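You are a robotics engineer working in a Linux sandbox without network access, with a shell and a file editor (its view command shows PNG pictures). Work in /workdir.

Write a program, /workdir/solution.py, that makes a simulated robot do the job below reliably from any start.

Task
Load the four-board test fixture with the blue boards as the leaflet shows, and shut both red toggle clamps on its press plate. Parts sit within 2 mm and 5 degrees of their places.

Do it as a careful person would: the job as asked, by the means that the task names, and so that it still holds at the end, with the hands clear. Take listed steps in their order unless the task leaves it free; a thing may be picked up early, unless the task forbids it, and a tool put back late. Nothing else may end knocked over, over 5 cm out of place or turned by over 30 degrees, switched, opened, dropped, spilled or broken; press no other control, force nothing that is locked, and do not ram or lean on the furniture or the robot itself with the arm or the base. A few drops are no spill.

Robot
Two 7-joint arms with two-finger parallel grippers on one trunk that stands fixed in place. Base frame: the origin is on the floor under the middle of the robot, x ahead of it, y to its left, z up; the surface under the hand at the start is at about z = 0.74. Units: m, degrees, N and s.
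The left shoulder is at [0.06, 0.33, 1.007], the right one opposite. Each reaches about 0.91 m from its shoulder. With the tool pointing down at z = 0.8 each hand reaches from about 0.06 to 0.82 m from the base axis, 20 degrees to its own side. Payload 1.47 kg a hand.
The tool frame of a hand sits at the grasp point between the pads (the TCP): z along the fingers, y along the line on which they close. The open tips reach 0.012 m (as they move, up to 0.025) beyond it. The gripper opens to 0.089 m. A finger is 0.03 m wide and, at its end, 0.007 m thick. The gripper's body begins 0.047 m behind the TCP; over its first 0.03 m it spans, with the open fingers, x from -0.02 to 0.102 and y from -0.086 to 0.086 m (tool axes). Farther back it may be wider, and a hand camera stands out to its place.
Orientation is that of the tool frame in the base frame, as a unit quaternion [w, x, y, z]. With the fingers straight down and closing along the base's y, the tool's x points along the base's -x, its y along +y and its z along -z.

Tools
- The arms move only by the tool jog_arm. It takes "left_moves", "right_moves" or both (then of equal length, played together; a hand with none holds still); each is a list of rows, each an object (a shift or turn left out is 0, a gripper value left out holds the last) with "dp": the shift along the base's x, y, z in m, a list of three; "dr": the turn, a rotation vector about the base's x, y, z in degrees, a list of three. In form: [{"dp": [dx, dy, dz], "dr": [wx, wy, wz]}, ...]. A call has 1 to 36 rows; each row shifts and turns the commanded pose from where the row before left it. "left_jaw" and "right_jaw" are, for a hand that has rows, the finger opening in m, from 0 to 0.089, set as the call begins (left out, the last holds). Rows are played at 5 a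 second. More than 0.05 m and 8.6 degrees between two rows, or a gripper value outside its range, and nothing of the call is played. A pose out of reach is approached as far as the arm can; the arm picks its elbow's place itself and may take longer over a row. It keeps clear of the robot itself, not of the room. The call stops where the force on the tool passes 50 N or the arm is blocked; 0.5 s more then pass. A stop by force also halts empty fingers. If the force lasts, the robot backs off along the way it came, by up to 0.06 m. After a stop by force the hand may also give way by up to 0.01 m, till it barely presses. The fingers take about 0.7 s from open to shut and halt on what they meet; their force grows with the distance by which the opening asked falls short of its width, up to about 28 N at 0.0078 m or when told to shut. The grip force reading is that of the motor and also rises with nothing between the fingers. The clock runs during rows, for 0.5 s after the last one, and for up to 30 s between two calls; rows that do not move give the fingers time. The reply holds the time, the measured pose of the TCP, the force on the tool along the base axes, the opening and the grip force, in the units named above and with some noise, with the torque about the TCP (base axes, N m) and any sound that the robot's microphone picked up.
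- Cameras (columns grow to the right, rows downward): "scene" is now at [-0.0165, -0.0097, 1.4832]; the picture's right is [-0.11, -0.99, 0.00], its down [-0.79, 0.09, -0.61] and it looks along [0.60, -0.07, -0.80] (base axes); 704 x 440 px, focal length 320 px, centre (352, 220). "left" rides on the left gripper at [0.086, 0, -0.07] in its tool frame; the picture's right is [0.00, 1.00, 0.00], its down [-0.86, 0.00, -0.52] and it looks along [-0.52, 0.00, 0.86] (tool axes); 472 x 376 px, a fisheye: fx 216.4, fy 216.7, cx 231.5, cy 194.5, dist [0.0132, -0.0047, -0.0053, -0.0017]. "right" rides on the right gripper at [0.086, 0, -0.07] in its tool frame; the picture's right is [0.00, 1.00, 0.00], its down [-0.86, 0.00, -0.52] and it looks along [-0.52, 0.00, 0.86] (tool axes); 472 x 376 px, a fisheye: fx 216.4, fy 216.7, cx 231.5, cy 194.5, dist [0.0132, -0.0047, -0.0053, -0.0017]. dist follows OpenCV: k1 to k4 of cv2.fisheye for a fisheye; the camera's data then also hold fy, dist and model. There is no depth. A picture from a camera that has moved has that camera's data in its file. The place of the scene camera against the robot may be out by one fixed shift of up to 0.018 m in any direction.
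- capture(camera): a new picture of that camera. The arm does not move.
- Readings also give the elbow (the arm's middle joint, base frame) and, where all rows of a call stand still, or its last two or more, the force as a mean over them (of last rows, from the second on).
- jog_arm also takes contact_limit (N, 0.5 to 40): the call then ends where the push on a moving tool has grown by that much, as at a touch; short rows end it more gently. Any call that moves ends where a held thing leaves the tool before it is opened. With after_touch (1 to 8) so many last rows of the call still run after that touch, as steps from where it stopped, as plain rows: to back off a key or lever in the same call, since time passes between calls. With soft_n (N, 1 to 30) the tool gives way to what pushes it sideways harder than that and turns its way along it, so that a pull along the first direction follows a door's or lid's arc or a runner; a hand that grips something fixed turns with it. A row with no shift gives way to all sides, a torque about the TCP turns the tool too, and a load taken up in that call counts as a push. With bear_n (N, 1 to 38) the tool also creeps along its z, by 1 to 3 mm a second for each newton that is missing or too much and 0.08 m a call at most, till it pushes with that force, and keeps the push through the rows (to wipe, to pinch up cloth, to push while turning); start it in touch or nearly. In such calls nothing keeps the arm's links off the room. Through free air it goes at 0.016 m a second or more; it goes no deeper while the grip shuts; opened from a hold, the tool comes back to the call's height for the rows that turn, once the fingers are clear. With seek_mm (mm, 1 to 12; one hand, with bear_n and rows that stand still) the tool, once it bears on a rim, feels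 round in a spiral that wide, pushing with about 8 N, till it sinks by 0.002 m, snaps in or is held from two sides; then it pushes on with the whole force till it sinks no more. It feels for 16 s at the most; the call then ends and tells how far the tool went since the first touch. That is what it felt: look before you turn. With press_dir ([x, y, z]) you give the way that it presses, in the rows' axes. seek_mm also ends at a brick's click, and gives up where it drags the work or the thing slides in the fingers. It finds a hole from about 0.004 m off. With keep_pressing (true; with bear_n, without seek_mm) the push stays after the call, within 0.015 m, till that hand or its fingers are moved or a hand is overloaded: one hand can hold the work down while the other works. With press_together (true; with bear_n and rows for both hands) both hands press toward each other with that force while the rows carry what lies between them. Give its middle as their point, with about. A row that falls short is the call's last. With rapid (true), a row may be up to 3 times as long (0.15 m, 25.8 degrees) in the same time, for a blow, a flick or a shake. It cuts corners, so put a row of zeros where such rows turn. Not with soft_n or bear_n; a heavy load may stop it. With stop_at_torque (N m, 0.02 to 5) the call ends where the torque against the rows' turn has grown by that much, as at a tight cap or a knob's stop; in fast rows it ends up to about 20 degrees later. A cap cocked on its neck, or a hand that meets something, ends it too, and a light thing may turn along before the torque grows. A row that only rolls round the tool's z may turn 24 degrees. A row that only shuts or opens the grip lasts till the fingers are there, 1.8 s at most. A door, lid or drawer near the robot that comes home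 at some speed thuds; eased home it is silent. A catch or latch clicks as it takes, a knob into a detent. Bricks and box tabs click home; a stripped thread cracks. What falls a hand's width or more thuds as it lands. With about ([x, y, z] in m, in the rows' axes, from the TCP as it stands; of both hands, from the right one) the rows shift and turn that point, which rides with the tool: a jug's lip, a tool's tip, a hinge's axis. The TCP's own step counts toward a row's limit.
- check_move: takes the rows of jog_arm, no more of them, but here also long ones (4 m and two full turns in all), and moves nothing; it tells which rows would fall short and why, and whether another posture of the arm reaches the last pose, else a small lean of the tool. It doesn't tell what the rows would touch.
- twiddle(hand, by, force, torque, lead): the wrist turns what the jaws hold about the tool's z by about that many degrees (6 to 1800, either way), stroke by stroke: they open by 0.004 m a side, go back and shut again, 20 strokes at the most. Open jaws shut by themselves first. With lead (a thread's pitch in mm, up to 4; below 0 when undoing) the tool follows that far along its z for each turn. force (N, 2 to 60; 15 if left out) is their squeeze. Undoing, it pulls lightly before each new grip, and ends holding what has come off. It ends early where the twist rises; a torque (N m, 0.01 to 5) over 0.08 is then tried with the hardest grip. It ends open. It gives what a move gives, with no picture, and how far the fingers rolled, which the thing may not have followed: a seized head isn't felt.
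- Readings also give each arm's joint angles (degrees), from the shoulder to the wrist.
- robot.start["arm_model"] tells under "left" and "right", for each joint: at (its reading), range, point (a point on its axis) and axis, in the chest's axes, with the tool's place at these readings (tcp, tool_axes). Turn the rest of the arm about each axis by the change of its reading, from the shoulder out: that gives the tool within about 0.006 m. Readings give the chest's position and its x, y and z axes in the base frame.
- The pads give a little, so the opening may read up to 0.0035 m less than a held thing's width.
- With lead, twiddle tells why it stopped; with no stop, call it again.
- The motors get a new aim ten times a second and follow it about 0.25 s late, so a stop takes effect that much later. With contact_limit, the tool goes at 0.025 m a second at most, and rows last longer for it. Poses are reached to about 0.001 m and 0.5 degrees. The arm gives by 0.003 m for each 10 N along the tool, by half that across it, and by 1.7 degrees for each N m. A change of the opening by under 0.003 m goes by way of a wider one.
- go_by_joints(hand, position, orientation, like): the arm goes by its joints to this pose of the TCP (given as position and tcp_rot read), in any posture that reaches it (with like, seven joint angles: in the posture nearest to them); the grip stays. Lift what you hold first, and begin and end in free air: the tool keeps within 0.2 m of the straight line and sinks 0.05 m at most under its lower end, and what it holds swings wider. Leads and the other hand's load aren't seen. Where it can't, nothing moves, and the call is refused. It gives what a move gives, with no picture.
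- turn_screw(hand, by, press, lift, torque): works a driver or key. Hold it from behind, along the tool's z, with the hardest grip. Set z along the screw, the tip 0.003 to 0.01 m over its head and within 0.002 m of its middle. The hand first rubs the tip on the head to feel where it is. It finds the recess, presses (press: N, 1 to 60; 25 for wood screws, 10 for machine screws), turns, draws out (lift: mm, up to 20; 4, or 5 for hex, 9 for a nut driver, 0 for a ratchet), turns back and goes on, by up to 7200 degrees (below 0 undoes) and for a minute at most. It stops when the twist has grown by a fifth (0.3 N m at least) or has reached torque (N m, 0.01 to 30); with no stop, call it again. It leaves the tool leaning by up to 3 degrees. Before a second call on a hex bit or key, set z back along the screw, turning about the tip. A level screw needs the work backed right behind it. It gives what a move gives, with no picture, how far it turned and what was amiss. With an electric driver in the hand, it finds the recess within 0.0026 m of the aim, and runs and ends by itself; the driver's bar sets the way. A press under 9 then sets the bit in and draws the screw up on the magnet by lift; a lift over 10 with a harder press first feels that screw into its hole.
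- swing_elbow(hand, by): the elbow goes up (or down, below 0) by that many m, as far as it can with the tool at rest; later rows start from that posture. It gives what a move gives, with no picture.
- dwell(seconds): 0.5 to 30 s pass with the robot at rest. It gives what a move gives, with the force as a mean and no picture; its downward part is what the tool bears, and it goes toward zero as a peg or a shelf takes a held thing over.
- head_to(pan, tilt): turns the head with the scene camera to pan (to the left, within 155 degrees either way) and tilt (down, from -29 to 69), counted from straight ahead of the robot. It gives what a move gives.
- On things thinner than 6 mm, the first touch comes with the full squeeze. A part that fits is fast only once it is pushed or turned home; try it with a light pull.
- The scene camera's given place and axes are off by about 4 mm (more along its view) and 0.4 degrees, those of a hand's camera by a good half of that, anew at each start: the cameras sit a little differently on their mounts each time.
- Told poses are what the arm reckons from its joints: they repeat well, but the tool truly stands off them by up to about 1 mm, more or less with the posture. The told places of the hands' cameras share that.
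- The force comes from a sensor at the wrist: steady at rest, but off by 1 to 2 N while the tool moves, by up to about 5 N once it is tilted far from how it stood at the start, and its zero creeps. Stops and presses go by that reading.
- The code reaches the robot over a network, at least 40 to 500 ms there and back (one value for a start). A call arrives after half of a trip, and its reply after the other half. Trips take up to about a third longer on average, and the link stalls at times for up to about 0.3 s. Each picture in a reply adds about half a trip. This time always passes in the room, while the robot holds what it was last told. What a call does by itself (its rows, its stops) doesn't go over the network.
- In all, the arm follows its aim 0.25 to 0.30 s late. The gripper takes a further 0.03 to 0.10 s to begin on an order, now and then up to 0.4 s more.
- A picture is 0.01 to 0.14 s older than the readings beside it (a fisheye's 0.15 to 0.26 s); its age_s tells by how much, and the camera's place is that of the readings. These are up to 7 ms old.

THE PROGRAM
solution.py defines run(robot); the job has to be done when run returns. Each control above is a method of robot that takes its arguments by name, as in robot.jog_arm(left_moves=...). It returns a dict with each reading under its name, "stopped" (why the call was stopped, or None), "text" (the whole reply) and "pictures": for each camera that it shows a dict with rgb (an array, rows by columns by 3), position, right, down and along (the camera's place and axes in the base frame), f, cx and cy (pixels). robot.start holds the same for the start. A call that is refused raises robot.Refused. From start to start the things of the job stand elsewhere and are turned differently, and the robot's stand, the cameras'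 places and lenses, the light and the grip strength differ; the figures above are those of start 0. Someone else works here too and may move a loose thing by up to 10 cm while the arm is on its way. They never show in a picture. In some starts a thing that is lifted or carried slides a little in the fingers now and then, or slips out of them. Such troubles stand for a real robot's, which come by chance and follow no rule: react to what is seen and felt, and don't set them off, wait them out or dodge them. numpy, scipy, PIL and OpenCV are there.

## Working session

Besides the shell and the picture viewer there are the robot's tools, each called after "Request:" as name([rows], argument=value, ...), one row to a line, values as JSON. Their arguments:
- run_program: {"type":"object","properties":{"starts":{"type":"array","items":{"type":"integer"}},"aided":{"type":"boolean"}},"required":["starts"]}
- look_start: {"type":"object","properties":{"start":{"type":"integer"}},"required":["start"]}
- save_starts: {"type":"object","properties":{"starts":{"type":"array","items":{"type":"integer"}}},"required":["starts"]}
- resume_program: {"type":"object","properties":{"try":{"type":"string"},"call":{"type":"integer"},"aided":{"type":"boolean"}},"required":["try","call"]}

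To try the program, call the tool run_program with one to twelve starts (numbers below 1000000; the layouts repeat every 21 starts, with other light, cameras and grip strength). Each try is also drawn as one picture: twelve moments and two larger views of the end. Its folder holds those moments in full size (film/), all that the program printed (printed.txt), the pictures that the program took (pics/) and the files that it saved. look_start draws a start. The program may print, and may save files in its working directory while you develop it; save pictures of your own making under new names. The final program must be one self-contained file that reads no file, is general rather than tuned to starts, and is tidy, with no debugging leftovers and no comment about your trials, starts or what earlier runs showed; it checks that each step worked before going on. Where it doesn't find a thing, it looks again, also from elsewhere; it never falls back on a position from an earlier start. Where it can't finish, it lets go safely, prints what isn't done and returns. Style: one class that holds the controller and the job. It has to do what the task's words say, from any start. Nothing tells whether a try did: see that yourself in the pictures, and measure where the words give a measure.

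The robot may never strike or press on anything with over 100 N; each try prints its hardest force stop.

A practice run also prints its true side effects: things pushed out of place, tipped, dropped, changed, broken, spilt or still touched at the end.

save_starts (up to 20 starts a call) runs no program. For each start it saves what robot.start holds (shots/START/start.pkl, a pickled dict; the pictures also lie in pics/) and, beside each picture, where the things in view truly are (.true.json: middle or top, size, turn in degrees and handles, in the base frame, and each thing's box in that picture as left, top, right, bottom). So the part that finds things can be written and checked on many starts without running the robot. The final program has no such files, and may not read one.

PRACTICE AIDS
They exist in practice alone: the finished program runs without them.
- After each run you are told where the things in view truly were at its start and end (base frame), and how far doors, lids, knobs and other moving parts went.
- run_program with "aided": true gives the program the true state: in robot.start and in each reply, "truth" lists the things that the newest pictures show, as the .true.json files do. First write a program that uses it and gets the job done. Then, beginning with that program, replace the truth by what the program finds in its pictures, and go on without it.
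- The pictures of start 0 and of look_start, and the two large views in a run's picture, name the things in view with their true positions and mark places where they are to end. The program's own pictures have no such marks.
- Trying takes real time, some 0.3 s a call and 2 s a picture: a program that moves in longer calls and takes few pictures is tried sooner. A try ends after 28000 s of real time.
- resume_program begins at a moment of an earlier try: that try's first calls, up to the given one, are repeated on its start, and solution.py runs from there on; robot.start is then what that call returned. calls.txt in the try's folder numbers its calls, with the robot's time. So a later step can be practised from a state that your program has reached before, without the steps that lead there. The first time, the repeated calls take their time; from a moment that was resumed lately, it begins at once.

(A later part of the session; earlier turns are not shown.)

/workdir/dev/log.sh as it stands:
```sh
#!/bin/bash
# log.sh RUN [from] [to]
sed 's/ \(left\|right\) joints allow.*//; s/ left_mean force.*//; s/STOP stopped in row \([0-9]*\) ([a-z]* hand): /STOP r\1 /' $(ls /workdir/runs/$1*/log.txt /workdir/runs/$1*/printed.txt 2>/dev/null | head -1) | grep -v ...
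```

Request:
run_program(starts=[64,72,73,77,79,80,82,83,86,95])

```text
start 64: the program ran to its end; ended at 434 s after 191 calls; force stops 0; side effects: none; picture: runs/016_start64/film.png
truly, at the start (base frame, m): guide post middle [0.758, -0.275, 0.78], turned 90.0 degrees; guide post middle [0.758, -0.325, 0.78], turned 90.0 degrees; probe nest middle [0.526, 0.39, 0.752], turned 157.0 degrees; timer board middle [0.564, 0.22, 0.749], turned -91.0 degrees; timer board middle [0.358, -0.006, 0.749], turned 7.0 degrees; timer board middle [0.649, 0.233, 0.749], turned -18.0 degrees; timer board middle [0.496, -0.04, 0.758], turned -130.0 degrees; press plate middle [0.502, -0.337, 0.772], turned -152.0 degrees; second clamp bar middle [0.638, -0.138, 0.871], turned to 88.0 degrees (shut 0.0, open 88.0); second toggle clamp middle [0.638, -0.177, 0.854], turned to 58.0 degrees (shut 0.0, open 58.0); first clamp bar middle [0.638, 0.138, 0.871], turned to 88.0 degrees (shut 0.0, open 88.0); first toggle clamp middle [0.638, 0.177, 0.854], turned to 58.0 degrees (shut 0.0, open 58.0)
truly, at the end (base frame, m): guide post middle [0.69, 0.106, 0.8], turned 105.0 degrees; guide post middle [0.69, -0.106, 0.8], turned 59.0 degrees; probe nest middle [0.638, 0.001, 0.794], turned -90.0 degrees; timer board middle [0.669, -0.051, 0.802], turned -89.0 degrees; timer board middle [0.669, 0.053, 0.802], turned -90.0 degrees; timer board middle [0.607, -0.052, 0.802], turned -90.0 degrees; timer board middle [0.607, 0.052, 0.802], turned -90.0 degrees; press plate middle [0.638, 0.0, 0.819], turned -90.0 degrees; first toggle clamp middle [0.638, 0.135, 0.877], turned to -0.0 degrees (shut 0.0, open 58.0); second toggle clamp middle [0.638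, -0.135, 0.877], turned to -0.0 degrees (shut 0.0, open 58.0); first clamp bar middle [0.638, 0.113, 0.835], turned to 0.0 degrees (shut 0.0, open 88.0); second clamp bar middle [0.638, -0.113, 0.835], turned to 0.0 degrees (shut 0.0, open 88.0)
truly, parts that move: second clamp bar turns from 0 (shut) to 88 (open) degrees: 88 at the start, 0 to 88 on the way, 0 at the end; second toggle clamp turns from 0 (shut) to 58 (open) degrees: 58 at the start, -0 to 58 on the way, -0 at the end; first clamp bar turns from 0 (shut) to 88 (open) degrees: 88 at the start, 0 to 88 on the way, 0 at the end; first toggle clamp turns from 0 (shut) to 58 (open) degrees: 58 at the start, -0 to 58 on the way, -0 at the end
#179 lever -0.8499945144911882 3.429415689033175 click
#189 lever -0.9274817154752892 -0.8948785170702519 click
#191 The fixture is loaded and both clamps are shut.
#191 cpu 41.943848488

start 72: the program ran to its end; ended at 500 s after 200 calls; force stops 0; side effects: none; picture: runs/016_start72/film.png
truly, at the start (base frame, m): guide post middle [0.808, -0.375, 0.78], turned 90.0 degrees; guide post middle [0.808, -0.425, 0.78], turned 90.0 degrees; probe nest middle [0.556, 0.28, 0.752], turned 132.0 degrees; timer board middle [0.475, 0.02, 0.749], turned 62.0 degrees; timer board middle [0.561, -0.241, 0.757], turned -127.0 degrees; timer board middle [0.428, -0.117, 0.749], turned 106.0 degrees; timer board middle [0.485, -0.333, 0.749], turned 159.0 degrees; press plate middle [0.668, -0.442, 0.772], turned 91.0 degrees; first clamp bar middle [0.688, 0.038, 0.871], turned to 88.0 degrees (shut 0.0, open 88.0); second clamp bar middle [0.688, -0.238, 0.871], turned to 88.0 degrees (shut 0.0, open 88.0); first toggle clamp middle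 [0.688, 0.078, 0.854], turned to 58.0 degrees (shut 0.0, open 58.0); second toggle clamp middle [0.688, -0.277, 0.854], turned to 58.0 degrees (shut 0.0, open 58.0)
truly, at the end (base frame, m): guide post middle [0.74, -0.205, 0.801], turned 91.0 degrees; guide post middle [0.74, 0.007, 0.801], turned 135.0 degrees; probe nest middle [0.688, -0.1, 0.794], turned -90.0 degrees; timer board middle [0.719, -0.152, 0.802], turned -90.0 degrees; timer board middle [0.719, -0.048, 0.802], turned -90.0 degrees; timer board middle [0.657, -0.047, 0.802], turned -90.0 degrees; timer board middle [0.657, -0.151, 0.802], turned -90.0 degrees; press plate middle [0.688, -0.099, 0.819], turned -90.0 degrees; second toggle clamp middle [0.688, -0.235, 0.877], turned to -0.0 degrees (shut 0.0, open 58.0); second clamp bar middle [0.688, -0.213, 0.835], turned to 0.0 degrees (shut 0.0, open 88.0)
truly, parts that move: first clamp bar turns from 0 (shut) to 88 (open) degrees: 88 at the start, 0 to 88 on the way, 0 at the end; second clamp bar turns from 0 (shut) to 88 (open) degrees: 88 at the start, 0 to 88 on the way, 0 at the end; first toggle clamp turns from 0 (shut) to 58 (open) degrees: 58 at the start, -0 to 58 on the way, -0 at the end; second toggle clamp turns from 0 (shut) to 58 (open) degrees: 58 at the start, -0 to 58 on the way, -0 at the end
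#48 Trouble: the guide post was not seen in its bush.
#187 lever -1.7678283272034185 -0.2942313664399797 click
#198 lever -0.6958895946058554 1.9440940403564215 click
#200 The fixture is loaded and both clamps are shut.
#200 cpu 44.155491168

start 73: the program ran to its end; ended at 513 s after 225 calls; force stops 0; side effects: none; picture: runs/016_start73/film.png
truly, at the start (base frame, m): guide post middle [0.758, -0.175, 0.78], turned 90.0 degrees; guide post middle [0.758, -0.225, 0.78], turned 90.0 degrees; probe nest middle [0.679, 0.496, 0.752], turned -51.0 degrees; timer board middle [0.377, 0.184, 0.749], turned 159.0 degrees; timer board middle [0.476, 0.353, 0.749], turned -14.0 degrees; timer board middle [0.517, 0.047, 0.755], turned -90.0 degrees; timer board middle [0.475, 0.163, 0.757], turned 114.0 degrees; press plate middle [0.542, -0.226, 0.772], turned -29.0 degrees; second clamp bar middle [0.638, -0.038, 0.871], turned to 88.0 degrees (shut 0.0, open 88.0); second toggle clamp middle [0.638, -0.077, 0.854], turned to 58.0 degrees (shut 0.0, open 58.0); first clamp bar middle [0.638, 0.238, 0.871], turned to 88.0 degrees (shut 0.0, open 88.0); first toggle clamp middle [0.638, 0.278, 0.854], turned to 58.0 degrees (shut 0.0, open 58.0)
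truly, at the end (base frame, m): guide post middle [0.691, 0.206, 0.801], turned 90.0 degrees; probe nest middle [0.639, 0.1, 0.794], turned -90.0 degrees; timer board middle [0.608, 0.048, 0.802], turned -90.0 degrees; timer board middle [0.669, 0.152, 0.802], turned -90.0 degrees; timer board middle [0.608, 0.151, 0.802], turned -90.0 degrees; timer board middle [0.67, 0.048, 0.802], turned -90.0 degrees; press plate middle [0.639, 0.099, 0.819], turned -90.0 degrees; first toggle clamp middle [0.638, 0.235, 0.877], turned to -0.0 degrees (shut 0.0, open 58.0); first clamp bar middle [0.638, 0.213, 0.835], turned to 0.0 degrees (shut 0.0, open 88.0)
truly, parts that move: second clamp bar turns from 0 (shut) to 88 (open) degrees: 88 at the start, 0 to 88 on the way, 0 at the end; second toggle clamp turns from 0 (shut) to 58 (open) degrees: 58 at the start, -0 to 58 on the way, -0 at the end; first clamp bar turns from 0 (shut) to 88 (open) degrees: 88 at the start, 0 to 88 on the way, 0 at the end; first toggle clamp turns from 0 (shut) to 58 (open) degrees: 58 at the start, -0 to 58 on the way, -0 at the end
#45 Trouble: the guide post was not seen in its bush.
#205 lever -0.2352539254824747 2.755812999250272 click
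#223 lever -1.1527825766165216 None click
#225 The fixture is loaded and both clamps are shut.
#225 cpu 46.904360345

start 77: the program ran to its end; ended at 439 s after 199 calls; force stops 0; side effects: none; picture: runs/016_start77/film.png
truly, at the start (base frame, m): guide post middle [0.808, -0.225, 0.78], turned 90.0 degrees; guide post middle [0.808, -0.275, 0.78], turned 90.0 degrees; probe nest middle [0.667, 0.375, 0.752], turned 93.0 degrees; timer board middle [0.543, 0.2, 0.758], turned -90.0 degrees; timer board middle [0.41, -0.005, 0.749], turned 149.0 degrees; timer board middle [0.549, 0.052, 0.758], turned 47.0 degrees; timer board middle [0.526, -0.088, 0.757], turned 77.0 degrees; press plate middle [0.559, -0.271, 0.772], turned -29.0 degrees; first clamp bar middle [0.688, 0.188, 0.871], turned to 88.0 degrees (shut 0.0, open 88.0); first toggle clamp middle [0.688, 0.227, 0.854], turned to 58.0 degrees (shut 0.0, open 58.0); second clamp bar middle [0.688, -0.088, 0.871], turned to 88.0 degrees (shut 0.0, open 88.0); second toggle clamp middle [0.688, -0.127, 0.854], turned to 58.0 degrees (shut 0.0, open 58.0)
truly, at the end (base frame, m): guide post middle [0.74, 0.156, 0.801], turned 101.0 degrees; probe nest middle [0.687, 0.051, 0.794], turned -90.0 degrees; timer board middle [0.656, -0.001, 0.802], turned -90.0 degrees; timer board middle [0.656, 0.102, 0.802], turned -90.0 degrees; timer board middle [0.718, 0.103, 0.802], turned -90.0 degrees; timer board middle [0.718, -0.001, 0.802], turned -90.0 degrees; press plate middle [0.687, 0.049, 0.819], turned -90.0 degrees; first toggle clamp middle [0.688, 0.185, 0.877], turned to -0.0 degrees (shut 0.0, open 58.0)
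truly, parts that move: first clamp bar turns from 0 (shut) to 88 (open) degrees: 88 at the start, 0 to 88 on the way, 0 at the end; first toggle clamp turns from 0 (shut) to 58 (open) degrees: 58 at the start, -0 to 58 on the way, -0 at the end; second clamp bar turns from 0 (shut) to 88 (open) degrees: 88 at the start, 0 to 88 on the way, 0 at the end; second toggle clamp turns from 0 (shut) to 58 (open) degrees: 58 at the start, -0 to 58 on the way, -0 at the end
#183 lever -0.8121228751144711 -4.635089640470122 click
#197 lever -0.788694862762719 2.7291989607311584 click
#199 The fixture is loaded and both clamps are shut.
#199 cpu 40.291401791

start 79: the program ran to its end; ended at 520 s after 222 calls; force stops 0; side effects: none; picture: runs/016_start79/film.png
truly, at the start (base frame, m): guide post middle [0.758, -0.175, 0.78], turned 90.0 degrees; guide post middle [0.758, -0.225, 0.78], turned 90.0 degrees; probe nest middle [0.666, 0.471, 0.752], turned -98.0 degrees; timer board middle [0.418, 0.354, 0.749], turned -34.0 degrees; timer board middle [0.449, 0.032, 0.754], turned -68.0 degrees; timer board middle [0.354, 0.025, 0.749], turned -2.0 degrees; timer board middle [0.476, 0.167, 0.757], turned -158.0 degrees; press plate middle [0.577, -0.276, 0.772], turned 160.0 degrees; first clamp bar middle [0.638, 0.238, 0.871], turned to 88.0 degrees (shut 0.0, open 88.0); first toggle clamp middle [0.638, 0.278, 0.854], turned to 58.0 degrees (shut 0.0, open 58.0); second clamp bar middle [0.638, -0.038, 0.871], turned to 88.0 degrees (shut 0.0, open 88.0); second toggle clamp middle [0.638, -0.077, 0.854], turned to 58.0 degrees (shut 0.0, open 58.0)
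truly, at the end (base frame, m): guide post middle [0.69, 0.206, 0.8], turned 90.0 degrees; probe nest middle [0.638, 0.1, 0.794], turned -90.0 degrees; timer board middle [0.606, 0.048, 0.802], turned -90.0 degrees; timer board middle [0.607, 0.152, 0.802], turned -90.0 degrees; timer board middle [0.668, 0.152, 0.802], turned -90.0 degrees; timer board middle [0.669, 0.047, 0.802], turned -91.0 degrees; press plate middle [0.639, 0.101, 0.819], turned -90.0 degrees; first toggle clamp middle [0.638, 0.235, 0.877], turned to -0.0 degrees (shut 0.0, open 58.0); first clamp bar middle [0.638, 0.213, 0.835], turned to 0.0 degrees (shut 0.0, open 88.0)
truly, parts that move: first clamp bar turns from 0 (shut) to 88 (open) degrees: 88 at the start, 0 to 88 on the way, 0 at the end; first toggle clamp turns from 0 (shut) to 58 (open) degrees: 58 at the start, -0 to 58 on the way, -0 at the end; second clamp bar turns from 0 (shut) to 88 (open) degrees: 88 at the start, 0 to 88 on the way, 0 at the end; second toggle clamp turns from 0 (shut) to 58 (open) degrees: 58 at the start, -0 to 58 on the way, -0 at the end
#42 Trouble: the guide post was not seen in its bush.
#199 lever 0.6435921618839645 -2.272216186825959 click
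#220 lever -0.731988262193811 None click
#222 The fixture is loaded and both clamps are shut.
#222 cpu 43.565291648

start 80: the program ran to its end; ended at 497 s after 181 calls; force stops 0; side effects: none; picture: runs/016_start80/film.png
truly, at the start (base frame, m): guide post middle [0.808, -0.375, 0.78], turned 90.0 degrees; guide post middle [0.808, -0.425, 0.78], turned 90.0 degrees; probe nest middle [0.687, 0.184, 0.752], turned 4.0 degrees; timer board middle [0.458, 0.05, 0.749], turned 164.0 degrees; timer board middle [0.547, -0.038, 0.758], turned 52.0 degrees; timer board middle [0.554, -0.183, 0.758], turned -122.0 degrees; timer board middle [0.418, -0.139, 0.749], turned -66.0 degrees; press plate middle [0.596, -0.363, 0.772], turned 162.0 degrees; first clamp bar middle [0.688, 0.038, 0.871], turned to 88.0 degrees (shut 0.0, open 88.0); first toggle clamp middle [0.688, 0.078, 0.854], turned to 58.0 degrees (shut 0.0, open 58.0); second clamp bar middle [0.688, -0.238, 0.871], turned to 88.0 degrees (shut 0.0, open 88.0); second toggle clamp middle [0.688, -0.277, 0.854], turned to 58.0 degrees (shut 0.0, open 58.0)
truly, at the end (base frame, m): guide post middle [0.74, 0.006, 0.8], turned 135.0 degrees; probe nest middle [0.688, -0.1, 0.794], turned -90.0 degrees; timer board middle [0.718, -0.152, 0.802], turned -90.0 degrees; timer board middle [0.719, -0.048, 0.802], turned -90.0 degrees; timer board middle [0.658, -0.048, 0.802], turned -90.0 degrees; timer board middle [0.657, -0.152, 0.802], turned -90.0 degrees; press plate middle [0.689, -0.1, 0.819], turned -90.0 degrees; second toggle clamp middle [0.688, -0.235, 0.877], turned to -0.0 degrees (shut 0.0, open 58.0); second clamp bar middle [0.688, -0.213, 0.835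], turned to 0.0 degrees (shut 0.0, open 88.0)
truly, parts that move: first clamp bar turns from 0 (shut) to 88 (open) degrees: 88 at the start, 0 to 88 on the way, 0 at the end; first toggle clamp turns from 0 (shut) to 58 (open) degrees: 58 at the start, -0 to 58 on the way, -0 at the end; second clamp bar turns from 0 (shut) to 88 (open) degrees: 88 at the start, 0 to 88 on the way, 0 at the end; second toggle clamp turns from 0 (shut) to 58 (open) degrees: 58 at the start, -0 to 58 on the way, -0 at the end
#168 lever 0.07228928894058598 -1.020416558935749 click
#179 lever -0.06727363413222381 -3.4924333781259036 click
#181 The fixture is loaded and both clamps are shut.
#181 cpu 49.220626145

start 82: the program ran to its end; ended at 490 s after 228 calls; force stops 0; side effects: none; picture: runs/016_start82/film.png
truly, at the start (base frame, m): guide post middle [0.758, -0.175, 0.78], turned 90.0 degrees; guide post middle [0.758, -0.225, 0.78], turned 90.0 degrees; probe nest middle [0.608, 0.447, 0.752], turned 92.0 degrees; timer board middle [0.356, 0.166, 0.749], turned 63.0 degrees; timer board middle [0.476, 0.192, 0.757], turned 84.0 degrees; timer board middle [0.511, 0.013, 0.757], turned -80.0 degrees; timer board middle [0.401, -0.066, 0.749], turned -107.0 degrees; press plate middle [0.546, -0.282, 0.772], turned 140.0 degrees; first clamp bar middle [0.638, 0.238, 0.871], turned to 88.0 degrees (shut 0.0, open 88.0); first toggle clamp middle [0.638, 0.278, 0.854], turned to 58.0 degrees (shut 0.0, open 58.0); second clamp bar middle [0.638, -0.038, 0.871], turned to 88.0 degrees (shut 0.0, open 88.0); second toggle clamp middle [0.638, -0.077, 0.854], turned to 58.0 degrees (shut 0.0, open 58.0)
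truly, at the end (base frame, m): guide post middle [0.69, 0.206, 0.8], turned 90.0 degrees; probe nest middle [0.637, 0.1, 0.794], turned -90.0 degrees; timer board middle [0.668, 0.048, 0.802], turned -90.0 degrees; timer board middle [0.606, 0.153, 0.802], turned -90.0 degrees; timer board middle [0.606, 0.048, 0.802], turned -90.0 degrees; timer board middle [0.668, 0.152, 0.802], turned -90.0 degrees; press plate middle [0.638, 0.1, 0.819], turned -90.0 degrees; first toggle clamp middle [0.638, 0.235, 0.877], turned to -0.0 degrees (shut 0.0, open 58.0); first clamp bar middle [0.638, 0.213, 0.835], turned to 0.0 degrees (shut 0.0, open 88.0)
truly, parts that move: first clamp bar turns from 0 (shut) to 88 (open) degrees: 88 at the start, 0 to 88 on the way, 0 at the end; first toggle clamp turns from 0 (shut) to 58 (open) degrees: 58 at the start, -0 to 58 on the way, -0 at the end; second clamp bar turns from 0 (shut) to 88 (open) degrees: 88 at the start, 0 to 88 on the way, 0 at the end; second toggle clamp turns from 0 (shut) to 58 (open) degrees: 58 at the start, -0 to 58 on the way, -0 at the end
#50 Trouble: the guide post was not seen in its bush.
#209 lever -0.06003383706698012 -0.5223875521408747 click
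#226 lever -0.3719994191707669 6.89139006386819 click
#228 The fixture is loaded and both clamps are shut.
#228 cpu 50.348627376

start 83: the program ran to its end; ended at 540 s after 198 calls; force stops 0; side effects: none; picture: runs/016_start83/film.png
truly, at the start (base frame, m): guide post middle [0.808, -0.225, 0.78], turned 90.0 degrees; guide post middle [0.808, -0.275, 0.78], turned 90.0 degrees; probe nest middle [0.58, 0.448, 0.752], turned -76.0 degrees; timer board middle [0.474, 0.23, 0.749], turned 121.0 degrees; timer board middle [0.571, 0.169, 0.755], turned 75.0 degrees; timer board middle [0.446, 0.117, 0.749], turned 31.0 degrees; timer board middle [0.512, -0.049, 0.755], turned 56.0 degrees; press plate middle [0.588, -0.31, 0.772], turned 73.0 degrees; second clamp bar middle [0.688, -0.088, 0.871], turned to 88.0 degrees (shut 0.0, open 88.0); second toggle clamp middle [0.688, -0.127, 0.854], turned to 58.0 degrees (shut 0.0, open 58.0); first clamp bar middle [0.688, 0.188, 0.871], turned to 88.0 degrees (shut 0.0, open 88.0)
truly, at the end (base frame, m): guide post middle [0.74, -0.056, 0.8], turned 76.0 degrees; guide post middle [0.74, 0.157, 0.8], turned 104.0 degrees; probe nest middle [0.688, 0.05, 0.794], turned -90.0 degrees; timer board middle [0.719, 0.102, 0.802], turned -90.0 degrees; timer board middle [0.719, -0.001, 0.802], turned -90.0 degrees; timer board middle [0.657, 0.102, 0.802], turned -90.0 degrees; timer board middle [0.657, -0.002, 0.802], turned -90.0 degrees; press plate middle [0.688, 0.05, 0.819], turned -90.0 degrees; first toggle clamp middle [0.688, 0.185, 0.877], turned to -0.0 degrees (shut 0.0, open 58.0)
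truly, parts that move: second clamp bar turns from 0 (shut) to 88 (open) degrees: 88 at the start, 0 to 88 on the way, 0 at the end; second toggle clamp turns from 0 (shut) to 58 (open) degrees: 58 at the start, -0 to 58 on the way, -0 at the end; first clamp bar turns from 0 (shut) to 88 (open) degrees: 88 at the start, 0 to 88 on the way, 0 at the end; first toggle clamp turns from 0 (shut) to 58 (open) degrees: 58 at the start, -0 to 58 on the way, -0 at the end
#186 lever 0.7176989810480568 2.268118381851583 click
#196 lever -0.13970790675427805 -1.3743694465505245 click
#198 The fixture is loaded and both clamps are shut.
#198 cpu 47.140923416

start 86: the program ran to its end; ended at 437 s after 206 calls; force stops 0; side effects: none; picture: runs/016_start86/film.png
truly, at the start (base frame, m): guide post middle [0.808, -0.325, 0.78], turned 90.0 degrees; guide post middle [0.808, -0.375, 0.78], turned 90.0 degrees; probe nest middle [0.59, 0.299, 0.752], turned -6.0 degrees; timer board middle [0.432, 0.156, 0.749], turned 12.0 degrees; timer board middle [0.496, 0.055, 0.754], turned 59.0 degrees; timer board middle [0.734, -0.294, 0.749], turned 21.0 degrees; timer board middle [0.428, -0.067, 0.749], turned -7.0 degrees; press plate middle [0.537, -0.403, 0.772], turned 58.0 degrees; first clamp bar middle [0.688, 0.088, 0.871], turned to 88.0 degrees (shut 0.0, open 88.0); first toggle clamp middle [0.688, 0.128, 0.854], turned to 58.0 degrees (shut 0.0, open 58.0)
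truly, at the end (base frame, m): guide post middle [0.741, 0.056, 0.801], turned 135.0 degrees; probe nest middle [0.688, -0.05, 0.794], turned -90.0 degrees; timer board middle [0.657, -0.101, 0.802], turned -90.0 degrees; timer board middle [0.718, -0.102, 0.802], turned -90.0 degrees; timer board middle [0.719, 0.002, 0.802], turned -90.0 degrees; timer board middle [0.657, 0.002, 0.802], turned -90.0 degrees; press plate middle [0.69, -0.049, 0.819], turned -90.0 degrees; second toggle clamp middle [0.688, -0.185, 0.877], turned to -0.0 degrees (shut 0.0, open 58.0)
truly, parts that move: first clamp bar turns from 0 (shut) to 88 (open) degrees: 88 at the start, 0 to 88 on the way, 0 at the end; first toggle clamp turns from 0 (shut) to 58 (open) degrees: 58 at the start, -0 to 58 on the way, -0 at the end; second toggle clamp turns from 0 (shut) to 58 (open) degrees: 58 at the start, -0 to 58 on the way, -0 at the end; second clamp bar turns from 0 (shut) to 88 (open) degrees: 88 at the start, 0 to 88 on the way, 0 at the end
#194 lever -0.4689346656747153 -1.3861279402803373 click
#204 lever -0.20425297612836193 -3.7938893687724997 click
#206 The fixture is loaded and both clamps are shut.
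#206 cpu 32.909940139

start 95: the program ran to its end; ended at 444 s after 185 calls; force stops 0; side effects: none; picture: runs/016_start95/film.png
truly, at the start (base frame, m): guide post middle [0.758, -0.225, 0.78], turned 90.0 degrees; guide post middle [0.758, -0.275, 0.78], turned 90.0 degrees; probe nest middle [0.493, 0.437, 0.752], turned -87.0 degrees; timer board middle [0.376, 0.02, 0.749], turned 102.0 degrees; timer board middle [0.493, 0.226, 0.758], turned 128.0 degrees; timer board middle [0.674, -0.175, 0.749], turned 9.0 degrees; timer board middle [0.406, -0.084, 0.749], turned 166.0 degrees; press plate middle [0.42, -0.278, 0.772], turned 66.0 degrees; first clamp bar middle [0.638, 0.188, 0.871], turned to 88.0 degrees (shut 0.0, open 88.0); first toggle clamp middle [0.638, 0.228, 0.854], turned to 58.0 degrees (shut 0.0, open 58.0); second clamp bar middle [0.638, -0.088, 0.871], turned to 88.0 degrees (shut 0.0, open 88.0)
truly, at the end (base frame, m): guide post middle [0.69, 0.156, 0.8], turned 106.0 degrees; probe nest middle [0.637, 0.049, 0.794], turned -90.0 degrees; timer board middle [0.606, 0.101, 0.802], turned -90.0 degrees; timer board middle [0.607, -0.003, 0.802], turned -90.0 degrees; timer board middle [0.668, -0.003, 0.802], turned -90.0 degrees; timer board middle [0.668, 0.102, 0.802], turned -90.0 degrees; press plate middle [0.638, 0.05, 0.819], turned -90.0 degrees; first toggle clamp middle [0.638, 0.185, 0.877], turned to -0.0 degrees (shut 0.0, open 58.0); first clamp bar middle [0.638, 0.163, 0.835], turned to 0.0 degrees (shut 0.0, open 88.0); second toggle clamp middle [0.638, -0.085, 0.877], turned to -0.0 degrees (shut 0.0, open 58.0)
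truly, parts that move: first clamp bar turns from 0 (shut) to 88 (open) degrees: 88 at the start, 0 to 88 on the way, 0 at the end; first toggle clamp turns from 0 (shut) to 58 (open) degrees: 58 at the start, -0 to 58 on the way, -0 at the end; second clamp bar turns from 0 (shut) to 88 (open) degrees: 88 at the start, 0 to 88 on the way, 0 at the end; second toggle clamp turns from 0 (shut) to 58 (open) degrees: 58 at the start, -0 to 58 on the way, -0 at the end
#173 lever -1.4221314567686243 -0.5905519834650592 click
#183 lever -0.8742886597872841 None click
#185 The fixture is loaded and both clamps are shut.
#185 cpu 43.844676659
```

```bash
cd /workdir && for r in runs/016*; do echo $r $(grep -A12 'release' $r/log.txt | grep 'fit guide post v\[[0-9]*\] ' | sed 's/.*\(q[0-9.]* n[0-9]*\).*/\1/') $(grep -c held_by $r/log.txt); done; n=$(grep 'pick press' runs/016_start86/log.txt | sed 's/.*call //; s/)//'); W=170 dev/log.sh 016_start86 $n 206 | grep -v picture | sed "s/'contact_limit'/cl/; s/the force on the tool.*//" | cut -c1-140 | head -32; grep mount runs/016_start86/log.txt -B1 | cut -c1-120
```

```text
runs/016_start64 q0.72 n21 q0.83 n54 1
runs/016_start72 q0.26 n8 q0.92 n59 1
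runs/016_start73 q0.00 n0 q0.86 n56 0
runs/016_start77 q0.70 n45 q0.81 n52 0
runs/016_start79 q0.00 n0 q0.83 n54 0
runs/016_start80 q0.83 n53 q0.82 n53 0
runs/016_start82 q0.00 n0 q0.85 n55 1
runs/016_start83 q0.88 n56 q0.86 n56 0
runs/016_start86 q0.92 n59 q0.91 n59 1
runs/016_start95 q0.73 n22 q0.77 n50 1
 fit probe nest v[49] q0.99 n168 [689.2 -50.2 781.5] yaw -90.21 lean 0.16 moved [ 0.3 -0.3 0.1] [0.1 0.3 0. ]
 fit fixture v[49] q0.95 n140 [689.5 -50.4 781.9] yaw -90.09 lean 0.04 moved [ 0.3 0.1 -0.1] [-0. -0. 0.1]
 fit board v[49] q0.96 n173 [658.8 1.7 792.5] yaw -90.08 lean 0.38 moved [ 0.8 -0.3 -0.2] [-0.8 -0.7 0.2]
 fit probe nest v[49] q0.99 n168 [689.2 -50.2 781.5] yaw -90.22 lean 0.16 moved [ 0. -0. 0.] [ 0. 0. -0.]
 fit board v[49] q0.84 n143 [ 719.8 -102.5 792.6] yaw -90.00 lean 1.71 moved [-0.6 0.3 0. ] [ 1.5 -1.1 0.3]
 fit probe nest v[49] q0.99 n168 [689.2 -50.2 781.5] yaw -90.22 lean 0.16 moved [ 0. -0. 0.] [ 0. 0. -0.]
 fit board v[49] q0.89 n153 [720.5 1.9 792.4] yaw -90.57 lean 1.51 moved [0.1 0.7 0.4] [ 0.7 0.5 -0.1]
 fit probe nest v[49] q0.99 n168 [689.2 -50.2 781.5] yaw -90.22 lean 0.16 moved [ 0. -0. 0.] [ 0. 0. -0.]
 fit board v[49] q0.91 n163 [ 658.1 -101.4 793.1] yaw -89.98 lean 0.52 moved [ 0.6 -0.9 0. ] [ 0.5 -0.1 0.1]
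 fit probe nest v[49] q0.99 n168 [689.2 -50.2 781.5] yaw -90.22 lean 0.16 moved [ 0. -0. 0.] [ 0. 0. -0.]
== install press plate (call 169)
== pick press plate (call 169)
 #170 t353.4 jog r r21 {'right_jaw': 0.034} -> [ 538.7 -401.2 852.8] w34.5 F[0.1, -0.3, -0.2]
 fit press plate v[50] q0.89 n217 [ 538.2 -403.6 739.9] yaw 58.24 lean 0.18 moved [-0.6 -0.7 -0.5] [-0. -0.3 0.1]
 #172 t356.6 jog r r12 {cl: 6} -> [ 538.2 -402.2 808.1] w34.5 F[0.1, 0.1, 0.3]
 #173 t358.0 jog r r2 {'right_jaw': 0} -> [ 538.1 -402.1 808. ] w13.9 F[0.5, 0.6, 0.0]
 #174 t360.8 jog r r11 {cl: 20} -> [ 538.5 -402.2 852.8] w13.9 F[-0.1, -0.1, -3.7]
== place press plate (call 174)
 #175 t368.8 jog r r36 {} -> [ 568.2 -149.1 888.7] w13.9 F[0.0, -0.7, -3.8]
 #176 t370.8 jog r r7 {} -> [579.4 -51.2 890.1] w13.9 F[-0.1, -0.3, -3.9]
 fit press plate v[51] q0.59 n105 [579.5 -49.1 822.1] yaw -90.12 lean 0.35 moved [-0.7 0.4 -0.3] [ 0. 0.3 -0.2]
 fit fixture v[51] q0.81 n46 [689. -50. 781.8] yaw -90.17 lean 0.03 moved [-0.1 -0.4 -0.2] [-0. 0. -0.]
 #178 t376.9 jog r r26 {cl: 8} -> [689.4 -51.1 890.4] w13.9 F[-0.1, -0.2, -4.2]
 fit press plate v[52] q0.66 n116 [689.1 -49.6 821.9] yaw -90.09 lean 0.26 moved [ 0.1 -0.5 -0.5] [-0. -0. -0.1]
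 fit fixture v[52] q0.00 n0 [687.9 -48.6 782. ] yaw -90.15 lean 0.00 moved [-1.5 -1.5 -0. ] [0. 0. 0.]
 #180 t378.1 jog r r2 {cl: 8} -> [690.3 -51.4 891.1] w13.9 F[-0.1, -0.3, -3.9]
 #181 t381.3 jog r r13 {cl: 6} -> [690.6 -51.5 855.3] w13.9 F[-0.2, -0.2, -2.7]
 fit press plate v[53] q0.56 n94 [690.7 -49.7 786.8] yaw -90.11 lean 0.05 moved [-0.1 0.4 0. ] [ 0.1 -0. 0.1]
== release (call 182)
 #183 t382.7 jog r r2 {'right_jaw': 0.034} -> [690.6 -51.5 855.3] w34.5 F[0.0, -0.4, 0.2]
 #184 t384.3 jog r r5 {} -> [690.2 -51.6 899.9] w34.5 F[-0.3, -0.3, -0.2]
 fit press plate v[54] q0.83 n193 [690.9 -49.6 786.6] yaw -90.14 lean 0.19 moved [-0.1 0.2 -0.3] [ 0.2 0.1 -0. ]
      fit fixture v[2, 3, 4] q0.97 n1183 [688.3 -49.2 782. ] yaw -89.75 lean 0.00 moved [ 0.1 -0.   0. ] [-0.  -0.  -0.1
      mount [-1.52 -0.54 -0.22] [-0.14  0.34  0.16]
--
      fit fixture v[5, 6, 7] q0.98 n1202 [689.4 -50.1 782. ] yaw -90.15 lean 0.00 moved [-0.1 -0.   0. ] [0.  0.  0.1]
      mount [-0.26 -0.74 -0.17] [-0.17  0.09 -0.17]
```

```bash
cd /workdir; ls; wc -l src/*.py dev/*.py; cat dev/build.sh; cat src/a_geom.py src/b_vision.py
```

```text
dev
pics
runs
shots
solution.py
src
src_v1
start0
   114 src/a_geom.py
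   194 src/b_vision.py
   191 src/c_models.py
   209 src/d_arm.py
   112 src/e_find.py
   908 src/f_job.py
    42 dev/base.py
    75 dev/cam.py
    16 dev/cases.py
   107 dev/debug.py
   105 dev/dims.py
    21 dev/drops.py
    18 dev/e1.py
    35 dev/e2.py
    46 dev/e3.py
    52 dev/inj1.py
    71 dev/inj2.py
    55 dev/inj3.py
    54 dev/lib.py
    38 dev/m1.py
    14 dev/m2.py
    18 dev/mont.py
     3 dev/ov.py
  1369 dev/sol_008.py
     8 dev/t1.py
    56 dev/t10.py
    29 dev/t11.py
    14 dev/t12.py
    14 dev/t13.py
     6 dev/t14.py
    13 dev/t15.py
    21 dev/t16.py
    21 dev/t17.py
    10 dev/t18.py
    29 dev/t19.py
    13 dev/t2.py
    30 dev/t3.py
    14 dev/t4.py
     7 dev/t5.py
    14 dev/t6.py
    26 dev/t7.py
    39 dev/t8.py
    14 dev/t9.py
    19 dev/t_find.py
    26 dev/t_plan.py
  4290 total
#!/bin/bash
cd /workdir
if [ "$1" = final ]; then cat src/*.py > solution.py; else cat src/*.py dev/debug.py $1 > solution.py; fi
python -c "import ast;ast.parse(open('solution.py').read())" && wc -l solution.py
from types import SimpleNamespace

import cv2
import numpy as np
from scipy import ndimage
from scipy.spatial.transform import Rotation

# ------------------------------------------------------------------ poses and boxes

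UP = np.array([0.0, 0.0, 1.0])


def pose(position=(0, 0, 0), rotation=None):
    result = np.eye(4)
    result[:3, 3] = position
    if rotation is not None:
        result[:3, :3] = rotation
    return result


def turn(axis, degrees):
    return pose(rotation=Rotation.from_euler(axis, degrees, degrees=True).as_matrix())


def shift(x=0.0, y=0.0, z=0.0):
    return pose((x, y, z))


def twist(six):
    return pose(six[:3], Rotation.from_rotvec(six[3:]).as_matrix())


def inverse(frame):
    return pose(-frame[:3, :3].T @ frame[:3, 3], frame[:3, :3].T)


def apply(frame, points):
    return np.asarray(points) @ frame[:3, :3].T + frame[:3, 3]


def unit(vectors):
    return vectors / (np.linalg.norm(vectors, axis=-1, keepdims=True) + 1e-12)


def rotation_between(start, end):
    """Rotation vector in the base frame, in degrees."""
    return np.degrees(Rotation.from_matrix(end[:3, :3] @ start[:3, :3].T).as_rotvec())


def gap(a, b):
    """Distance and angle between two poses."""
    return np.linalg.norm(a[:3, 3] - b[:3, 3]), np.linalg.norm(rotation_between(a, b))


def blend(a, b, part):
    spin = Rotation.from_rotvec(np.radians(rotation_between(a, b)) * part).as_matrix()
    return pose(a[:3, 3] + (b[:3, 3] - a[:3, 3]) * part, spin @ a[:3, :3])


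def heading(frame):
    return np.degrees(np.arctan2(frame[1, 0], frame[0, 0]))


def lean(frame):
    return np.degrees(np.arccos(np.clip(frame[2, 2], -1, 1)))


def box(x, y, z):
    """A box as (pose, half sizes), from its span along each axis; one number n means -n to n."""
    spans = np.array([(-s, s) if np.isscalar(s) else sorted(s) for s in (x, y, z)], float)
    return pose(spans.mean(1)), (spans[:, 1] - spans[:, 0]) / 2


def placed(frame, boxes, grow=0.0):
    return [(frame @ middle, half + grow) for middle, half in boxes]


def hidden(points, eye, boxes):
    """Which points are hidden from the eye by one of the boxes."""
    result = np.zeros(len(points), bool)
    for middle, half in boxes:
        into = inverse(middle)
        start = apply(into, points)
        way = apply(into, eye) - start
        way[np.abs(way) < 1e-9] = 1e-9
        low, high = (-half - start) / way, (half - start) / way
        enter, leave = np.minimum(low, high).max(1), np.maximum(low, high).min(1)
        result |= (np.maximum(enter, 0) + 0.004 < np.minimum(leave, 1))
    return result


# ------------------------------------------------------------------ the gripper

def finger_reach(width):
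    """How far the finger tips stand beyond the TCP at this opening."""
    return 0.0252 - 2.1 * max(width - 0.01, 0) ** 2


def finger_boxes(width):
    tip, inner, boxes = finger_reach(width), width / 2, []
    for side in (-1, 1):
        boxes += [box(0.015, (side * inner, side * (inner + 0.007)), (tip - 0.042, tip)),
                  box(0.010, (side * inner, side * (inner + 0.0135)), (tip - 0.05, tip - 0.009)),
                  box(0.016, (side * inner, side * (inner + 0.026)), (tip - 0.08, tip - 0.04)),
                  box(0.008, (side * inner, side * (0.055 + 0.36 * width)), (tip - 0.1, tip - 0.052))]
    return boxes


PALM = [box((-0.024, 0.030), 0.052, (-0.10, -0.047))]
WRIST = [box(0.04, 0.052, (-0.16, -0.10)), box((-0.06, -0.03), 0.017, (-0.125, -0.08)),
         box((0.07, 0.11), 0.014, (-0.102, -0.066)), box((0.03, 0.075), 0.006, (-0.13, -0.085)),
         box(0.055, 0.055, (-0.30, -0.16))]
DOWN = turn('y', 180)
CAMERA = pose((0.086, 0, -0.07)) @ turn('y', -31.1) @ turn('z', 90)


# ------------------------------------------------------------------ pictures

def make_view(picture, mount=np.eye(4), blockers=()):
    """A picture with its camera; mount corrects the camera's told place."""
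    left, _, right = np.linalg.svd(np.array([picture[k] for k in ('right', 'down', 'along')], float).T)
    told = pose(picture['position'], left @ right)
    rgb = np.asarray(picture['rgb'], np.float32)
    rows, columns = rgb.shape[:2]
    level = np.median(rgb[rows // 8:rows * 2 // 3, columns // 5:-columns // 5].mean(2))
    return SimpleNamespace(
        told=told, frame=told @ mount, rgb=rgb / max(level, 30.0), blockers=list(blockers),
        focal=np.array([picture['f'], picture.get('fy', picture['f'])], float),
        centre=np.array([picture['cx'], picture['cy']], float), dist=picture.get('dist'))


def lens_gain(view, angle):
    return 1 + np.polyval(list(view.dist[::-1]) + [0], angle * angle)


def project(view, points, frame=None):
    local = apply(inverse(view.frame if frame is None else frame), points)
    if view.dist is None:
        return view.centre + view.focal * local[..., :2] / np.maximum(local[..., 2:], 1e-6)
    radius = np.linalg.norm(local[..., :2], axis=-1, keepdims=True) + 1e-12
    angle = np.minimum(np.arctan2(radius, local[..., 2:]), 1.4)
    return view.centre + view.focal * local[..., :2] * angle * lens_gain(view, angle) / radius


def in_picture(view, pixels, border=6):
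    size = np.array(view.rgb.shape[1::-1])
    inside = np.all((pixels > border) & (pixels < size - 1 - border), -1)
    if view.dist is not None:
        inside &= np.linalg.norm(pixels - view.centre, axis=-1) < size[0] / 2 - 4 - border
    return inside


def in_sight(view, points, blockers=()):
    return in_picture(view, project(view, points)) & ~hidden(points, view.frame[:3, 3], [*view.blockers, *blockers])


def sample(image, pixels):
    flat = pixels.reshape(-1, 2).astype(np.float32)
    rows = np.resize(flat, (len(flat) // 1000 + 1, 1000, 2))
    values = cv2.remap(image, rows, None, cv2.INTER_LINEAR, borderMode=cv2.BORDER_REPLICATE)
    return values.reshape(-1, image.shape[2])[:len(flat)].reshape(*pixels.shape[:-1], -1)


# ------------------------------------------------------------------ edge models
# An edge is a row of: point, tangent, the normals of its two faces, the colour weights by which its inner side
# stands out (zero: any change of colour), and whether it shows only as an outline of its body.

def line(start, end, face, outward, colour, outline=False, spacing=0.004):
    start, end = np.array(start, float), np.array(end, float)
    count = max(2, int(round(np.linalg.norm(end - start) / spacing)))
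    points = start + np.outer((np.arange(count) + 0.75) / (count + 0.5), end - start)
    rest = np.r_[unit(end - start), face, outward, colour, outline]
    return np.c_[points, np.tile(rest, (count, 1))]


def rectangle(x, y, z, colour, spacing=0.004, facing=1):
    middle, half = box(x, y, (z, z))
    corners = middle[:3, 3] + half * np.array([(-1, -1, 0), (1, -1, 0), (1, 1, 0), (-1, 1, 0), (-1, -1, 0)])
    return np.vstack([line(a, b, facing * UP, np.cross(unit(b - a), UP), colour, False, spacing)
                      for a, b in zip(corners, corners[1:])])


def circle(x, y, z, radius, colour, count=12, facing=1):
    angles = np.arange(count) * 2 * np.pi / count
    outward = np.c_[np.cos(angles), np.sin(angles), np.zeros(count)]
    return np.c_[(x, y, z) + radius * outward, np.cross(UP, outward), np.tile(facing * UP, (count, 1)), outward,
                 np.tile(np.r_[colour, 0], (count, 1))]


def outline(body, colour, spacing=0.004):
    """The twelve edges of a box, each of which counts where it bounds the box in the picture."""
    middle, half = body
    edges, axes = [], np.eye(3)
    for along in range(3):
        for first in (-1, 1):
            for second in (-1, 1):
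                a, b = first * axes[along - 1], second * axes[along - 2]
                at, reach = middle[:3, 3] + (a + b) * half, axes[along] * half
                edges.append(line(at - reach, at + reach, a, b, colour, True, spacing))
    return np.vstack(edges)


def visible_edges(model, frame, view, blockers=()):
    """The model's edges that show in the view: their rows, pixels and outward directions in the picture."""
    eye = apply(inverse(frame), view.frame[:3, 3])
    edges = model.edges(eye) if callable(model.edges) else model.edges
    toward = unit(eye - edges[:, :3])
    first, second = (toward * edges[:, 6:9]).sum(1), (toward * edges[:, 9:12]).sum(1)
    edges = edges[np.where(edges[:, 15] > 0, first * second < 0, first > 0.15)]
    edges = edges[~hidden(edges[:, :3], eye, model.solids)]
    edges = edges[in_sight(view, apply(frame, edges[:, :3]), blockers)]
    points = edges[:, :3]
    pixels = project(view, apply(frame, points))
    along = unit(project(view, apply(frame, points + 1e-4 * edges[:, 3:6])) - pixels)
    outward = edges[:, 9:12] + edges[:, 6:9] * edges[:, 15:]
    across = along[:, ::-1] * (1, -1)
    side = ((project(view, apply(frame, points + 1e-4 * outward)) - pixels) * across).sum(1)
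    return edges, pixels, across * np.sign(side)[:, None]


def contrast(change, colour):
    """How strongly a change of colour from inside to outside fits an edge's weights."""
    return np.where(colour.any(-1), -(change * colour).sum(-1), 2.5 * np.linalg.norm(change, axis=-1))


def match_edges(model, frame, view, reach, blockers=()):
    """Looks across each visible edge for its place in the picture."""
    edges, pixels, across = visible_edges(model, frame, view, blockers)
    if not len(edges):
        return SimpleNamespace(view=view, points=edges[:, :3], pixels=pixels, across=across, strength=np.zeros(0))
    steps = np.arange(-reach - 3, reach + 3.01, 0.5)
    spots = pixels[:, None] + steps[:, None] * across[:, None]
    sideways = across[:, None, ::-1] * (1, -1)
    profile = np.mean([sample(view.rgb, spots + s * sideways) for s in (-1, 0, 1)], 0)
    change = ndimage.gaussian_filter1d(profile, 1.4, axis=1, order=1, mode='nearest') * 6
    response = contrast(change, edges[:, None, 12:15])
    peak = (response >= np.roll(response, 1, 1)) & (response >= np.roll(response, -1, 1)) & (np.abs(steps) <= reach)
    merit = np.where(peak, np.minimum(response, 1.5) * np.exp(-0.5 * (steps / reach) ** 2), 0)
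    best, row = np.clip(merit.argmax(1), 1, len(steps) - 2), np.arange(len(edges))
    before, at, after = (response[row, best + k] for k in (-1, 0, 1))
    offset = steps[best] + 0.25 * np.clip((after - before) / np.maximum(2 * at - before - after, 1e-6), -1, 1)
    return SimpleNamespace(view=view, points=edges[:, :3], pixels=pixels + offset[:, None] * across, across=across,
                           strength=np.where(merit.max(1) > 0, at, 0))


def fit(model, frame, views, freedom, reaches=(4, 3, 2, 1.5), blockers=(), mount_freedom=None):
    """Moves the model till its edges lie on those of the pictures.

    freedom is the doubt about the first guess along and about the model's axes (m, degrees). With mount_freedom
    the camera's mount is fitted too. quality is the share of the visible edges that were found in place.
    """
    doubt = np.array([*freedom, *(mount_freedom or ())], float).reshape(-1, 3)
    doubt[1::2] = np.radians(doubt[1::2])
    doubt = doubt.ravel()
    state, starts = np.zeros(len(doubt)), [view.frame for view in views]

    def unpack(x):
        x = x * doubt
        return frame @ twist(x[:6]), twist(x[6:]) if mount_freedom else np.eye(4)

    def misses(x):
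        moved, mount = unpack(x)
        return np.concatenate([((project(m.view, apply(moved, m.points), start @ mount) - m.pixels) * m.across).sum(1)
                               for m, start in zip(matches, starts)])

    for reach in reaches:
        moved, mount = unpack(state)
        matches = [match_edges(model, moved, SimpleNamespace(**{**vars(view), 'frame': view.frame @ mount}), reach,
                               blockers) for view in views]
        strength = np.concatenate([m.strength for m in matches])
        if len(strength) < 12:
            return SimpleNamespace(frame=frame, mount=np.eye(4), quality=0.0, count=0)
        trust = np.clip((strength - 0.1) / 0.5, 0, 1)
        miss = misses(state)
        slope = np.array([(misses(state + 1e-3 * e) - miss) / 1e-3 for e in np.eye(len(state))]).T
        step = np.zeros(len(state))
        for width in (reach, reach / 2, reach / 3, reach / 4, reach / 4):
            weight = trust / (1 + ((miss + slope @ step) / width) ** 2) ** 2
            step = -np.linalg.solve(slope.T @ (slope * weight[:, None]) + np.eye(len(state)),
                                    slope.T @ (weight * miss) + state)
        state = state + step
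    found = (np.abs(misses(state)) < 0.8) & (strength > 0.2)
    moved, mount = unpack(state)
    return SimpleNamespace(frame=moved, mount=mount, quality=found.mean(), count=int(found.sum()))


def sweep(model, frames, views, radius, blockers=()):
    """Slides each of the poses over the bench within the radius; gives (score, pose), the best first."""
    per_pixel = min(np.linalg.norm(v.frame[:3, 3] - frames[0][:3, 3]) / v.focal[0] for v in views)
    ticks = np.linspace(-radius, radius, 2 * min(int(np.ceil(radius / (2 * per_pixel))), 10) + 1)
    moves = np.stack(np.meshgrid(ticks, ticks), -1).reshape(-1, 2)
    blur = max(1.3, 0.6 * (ticks[1] - ticks[0]) / per_pixel)
    slopes = [np.dstack(np.gradient(cv2.GaussianBlur(v.rgb, (0, 0), blur), axis=(1, 0))) * 2.5 * blur for v in views]
    results = []
    for frame in frames:
        total, count = np.zeros(len(moves)), 20
        for view, slope in zip(views, slopes):
            edges, pixels, across = visible_edges(model, frame, view, blockers)
            if not len(edges):
                continue
            points = apply(frame, edges[:, :3])
            drift = np.stack([(project(view, points + 1e-3 * e) - pixels) / 1e-3 for e in np.eye(3)[:2]])
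            spots = pixels + np.tensordot(moves, drift, 1)
            change = (sample(slope[..., :3], spots) * across[:, :1] + sample(slope[..., 3:], spots) * across[:, 1:])
            total += np.clip(contrast(change, edges[:, 12:15]), -0.6, 0.6).sum(1)
            count += len(edges)
        results.append((total.max() / count, shift(*moves[total.argmax()]) @ frame))
    return sorted(results, key=lambda result: -result[0])
```

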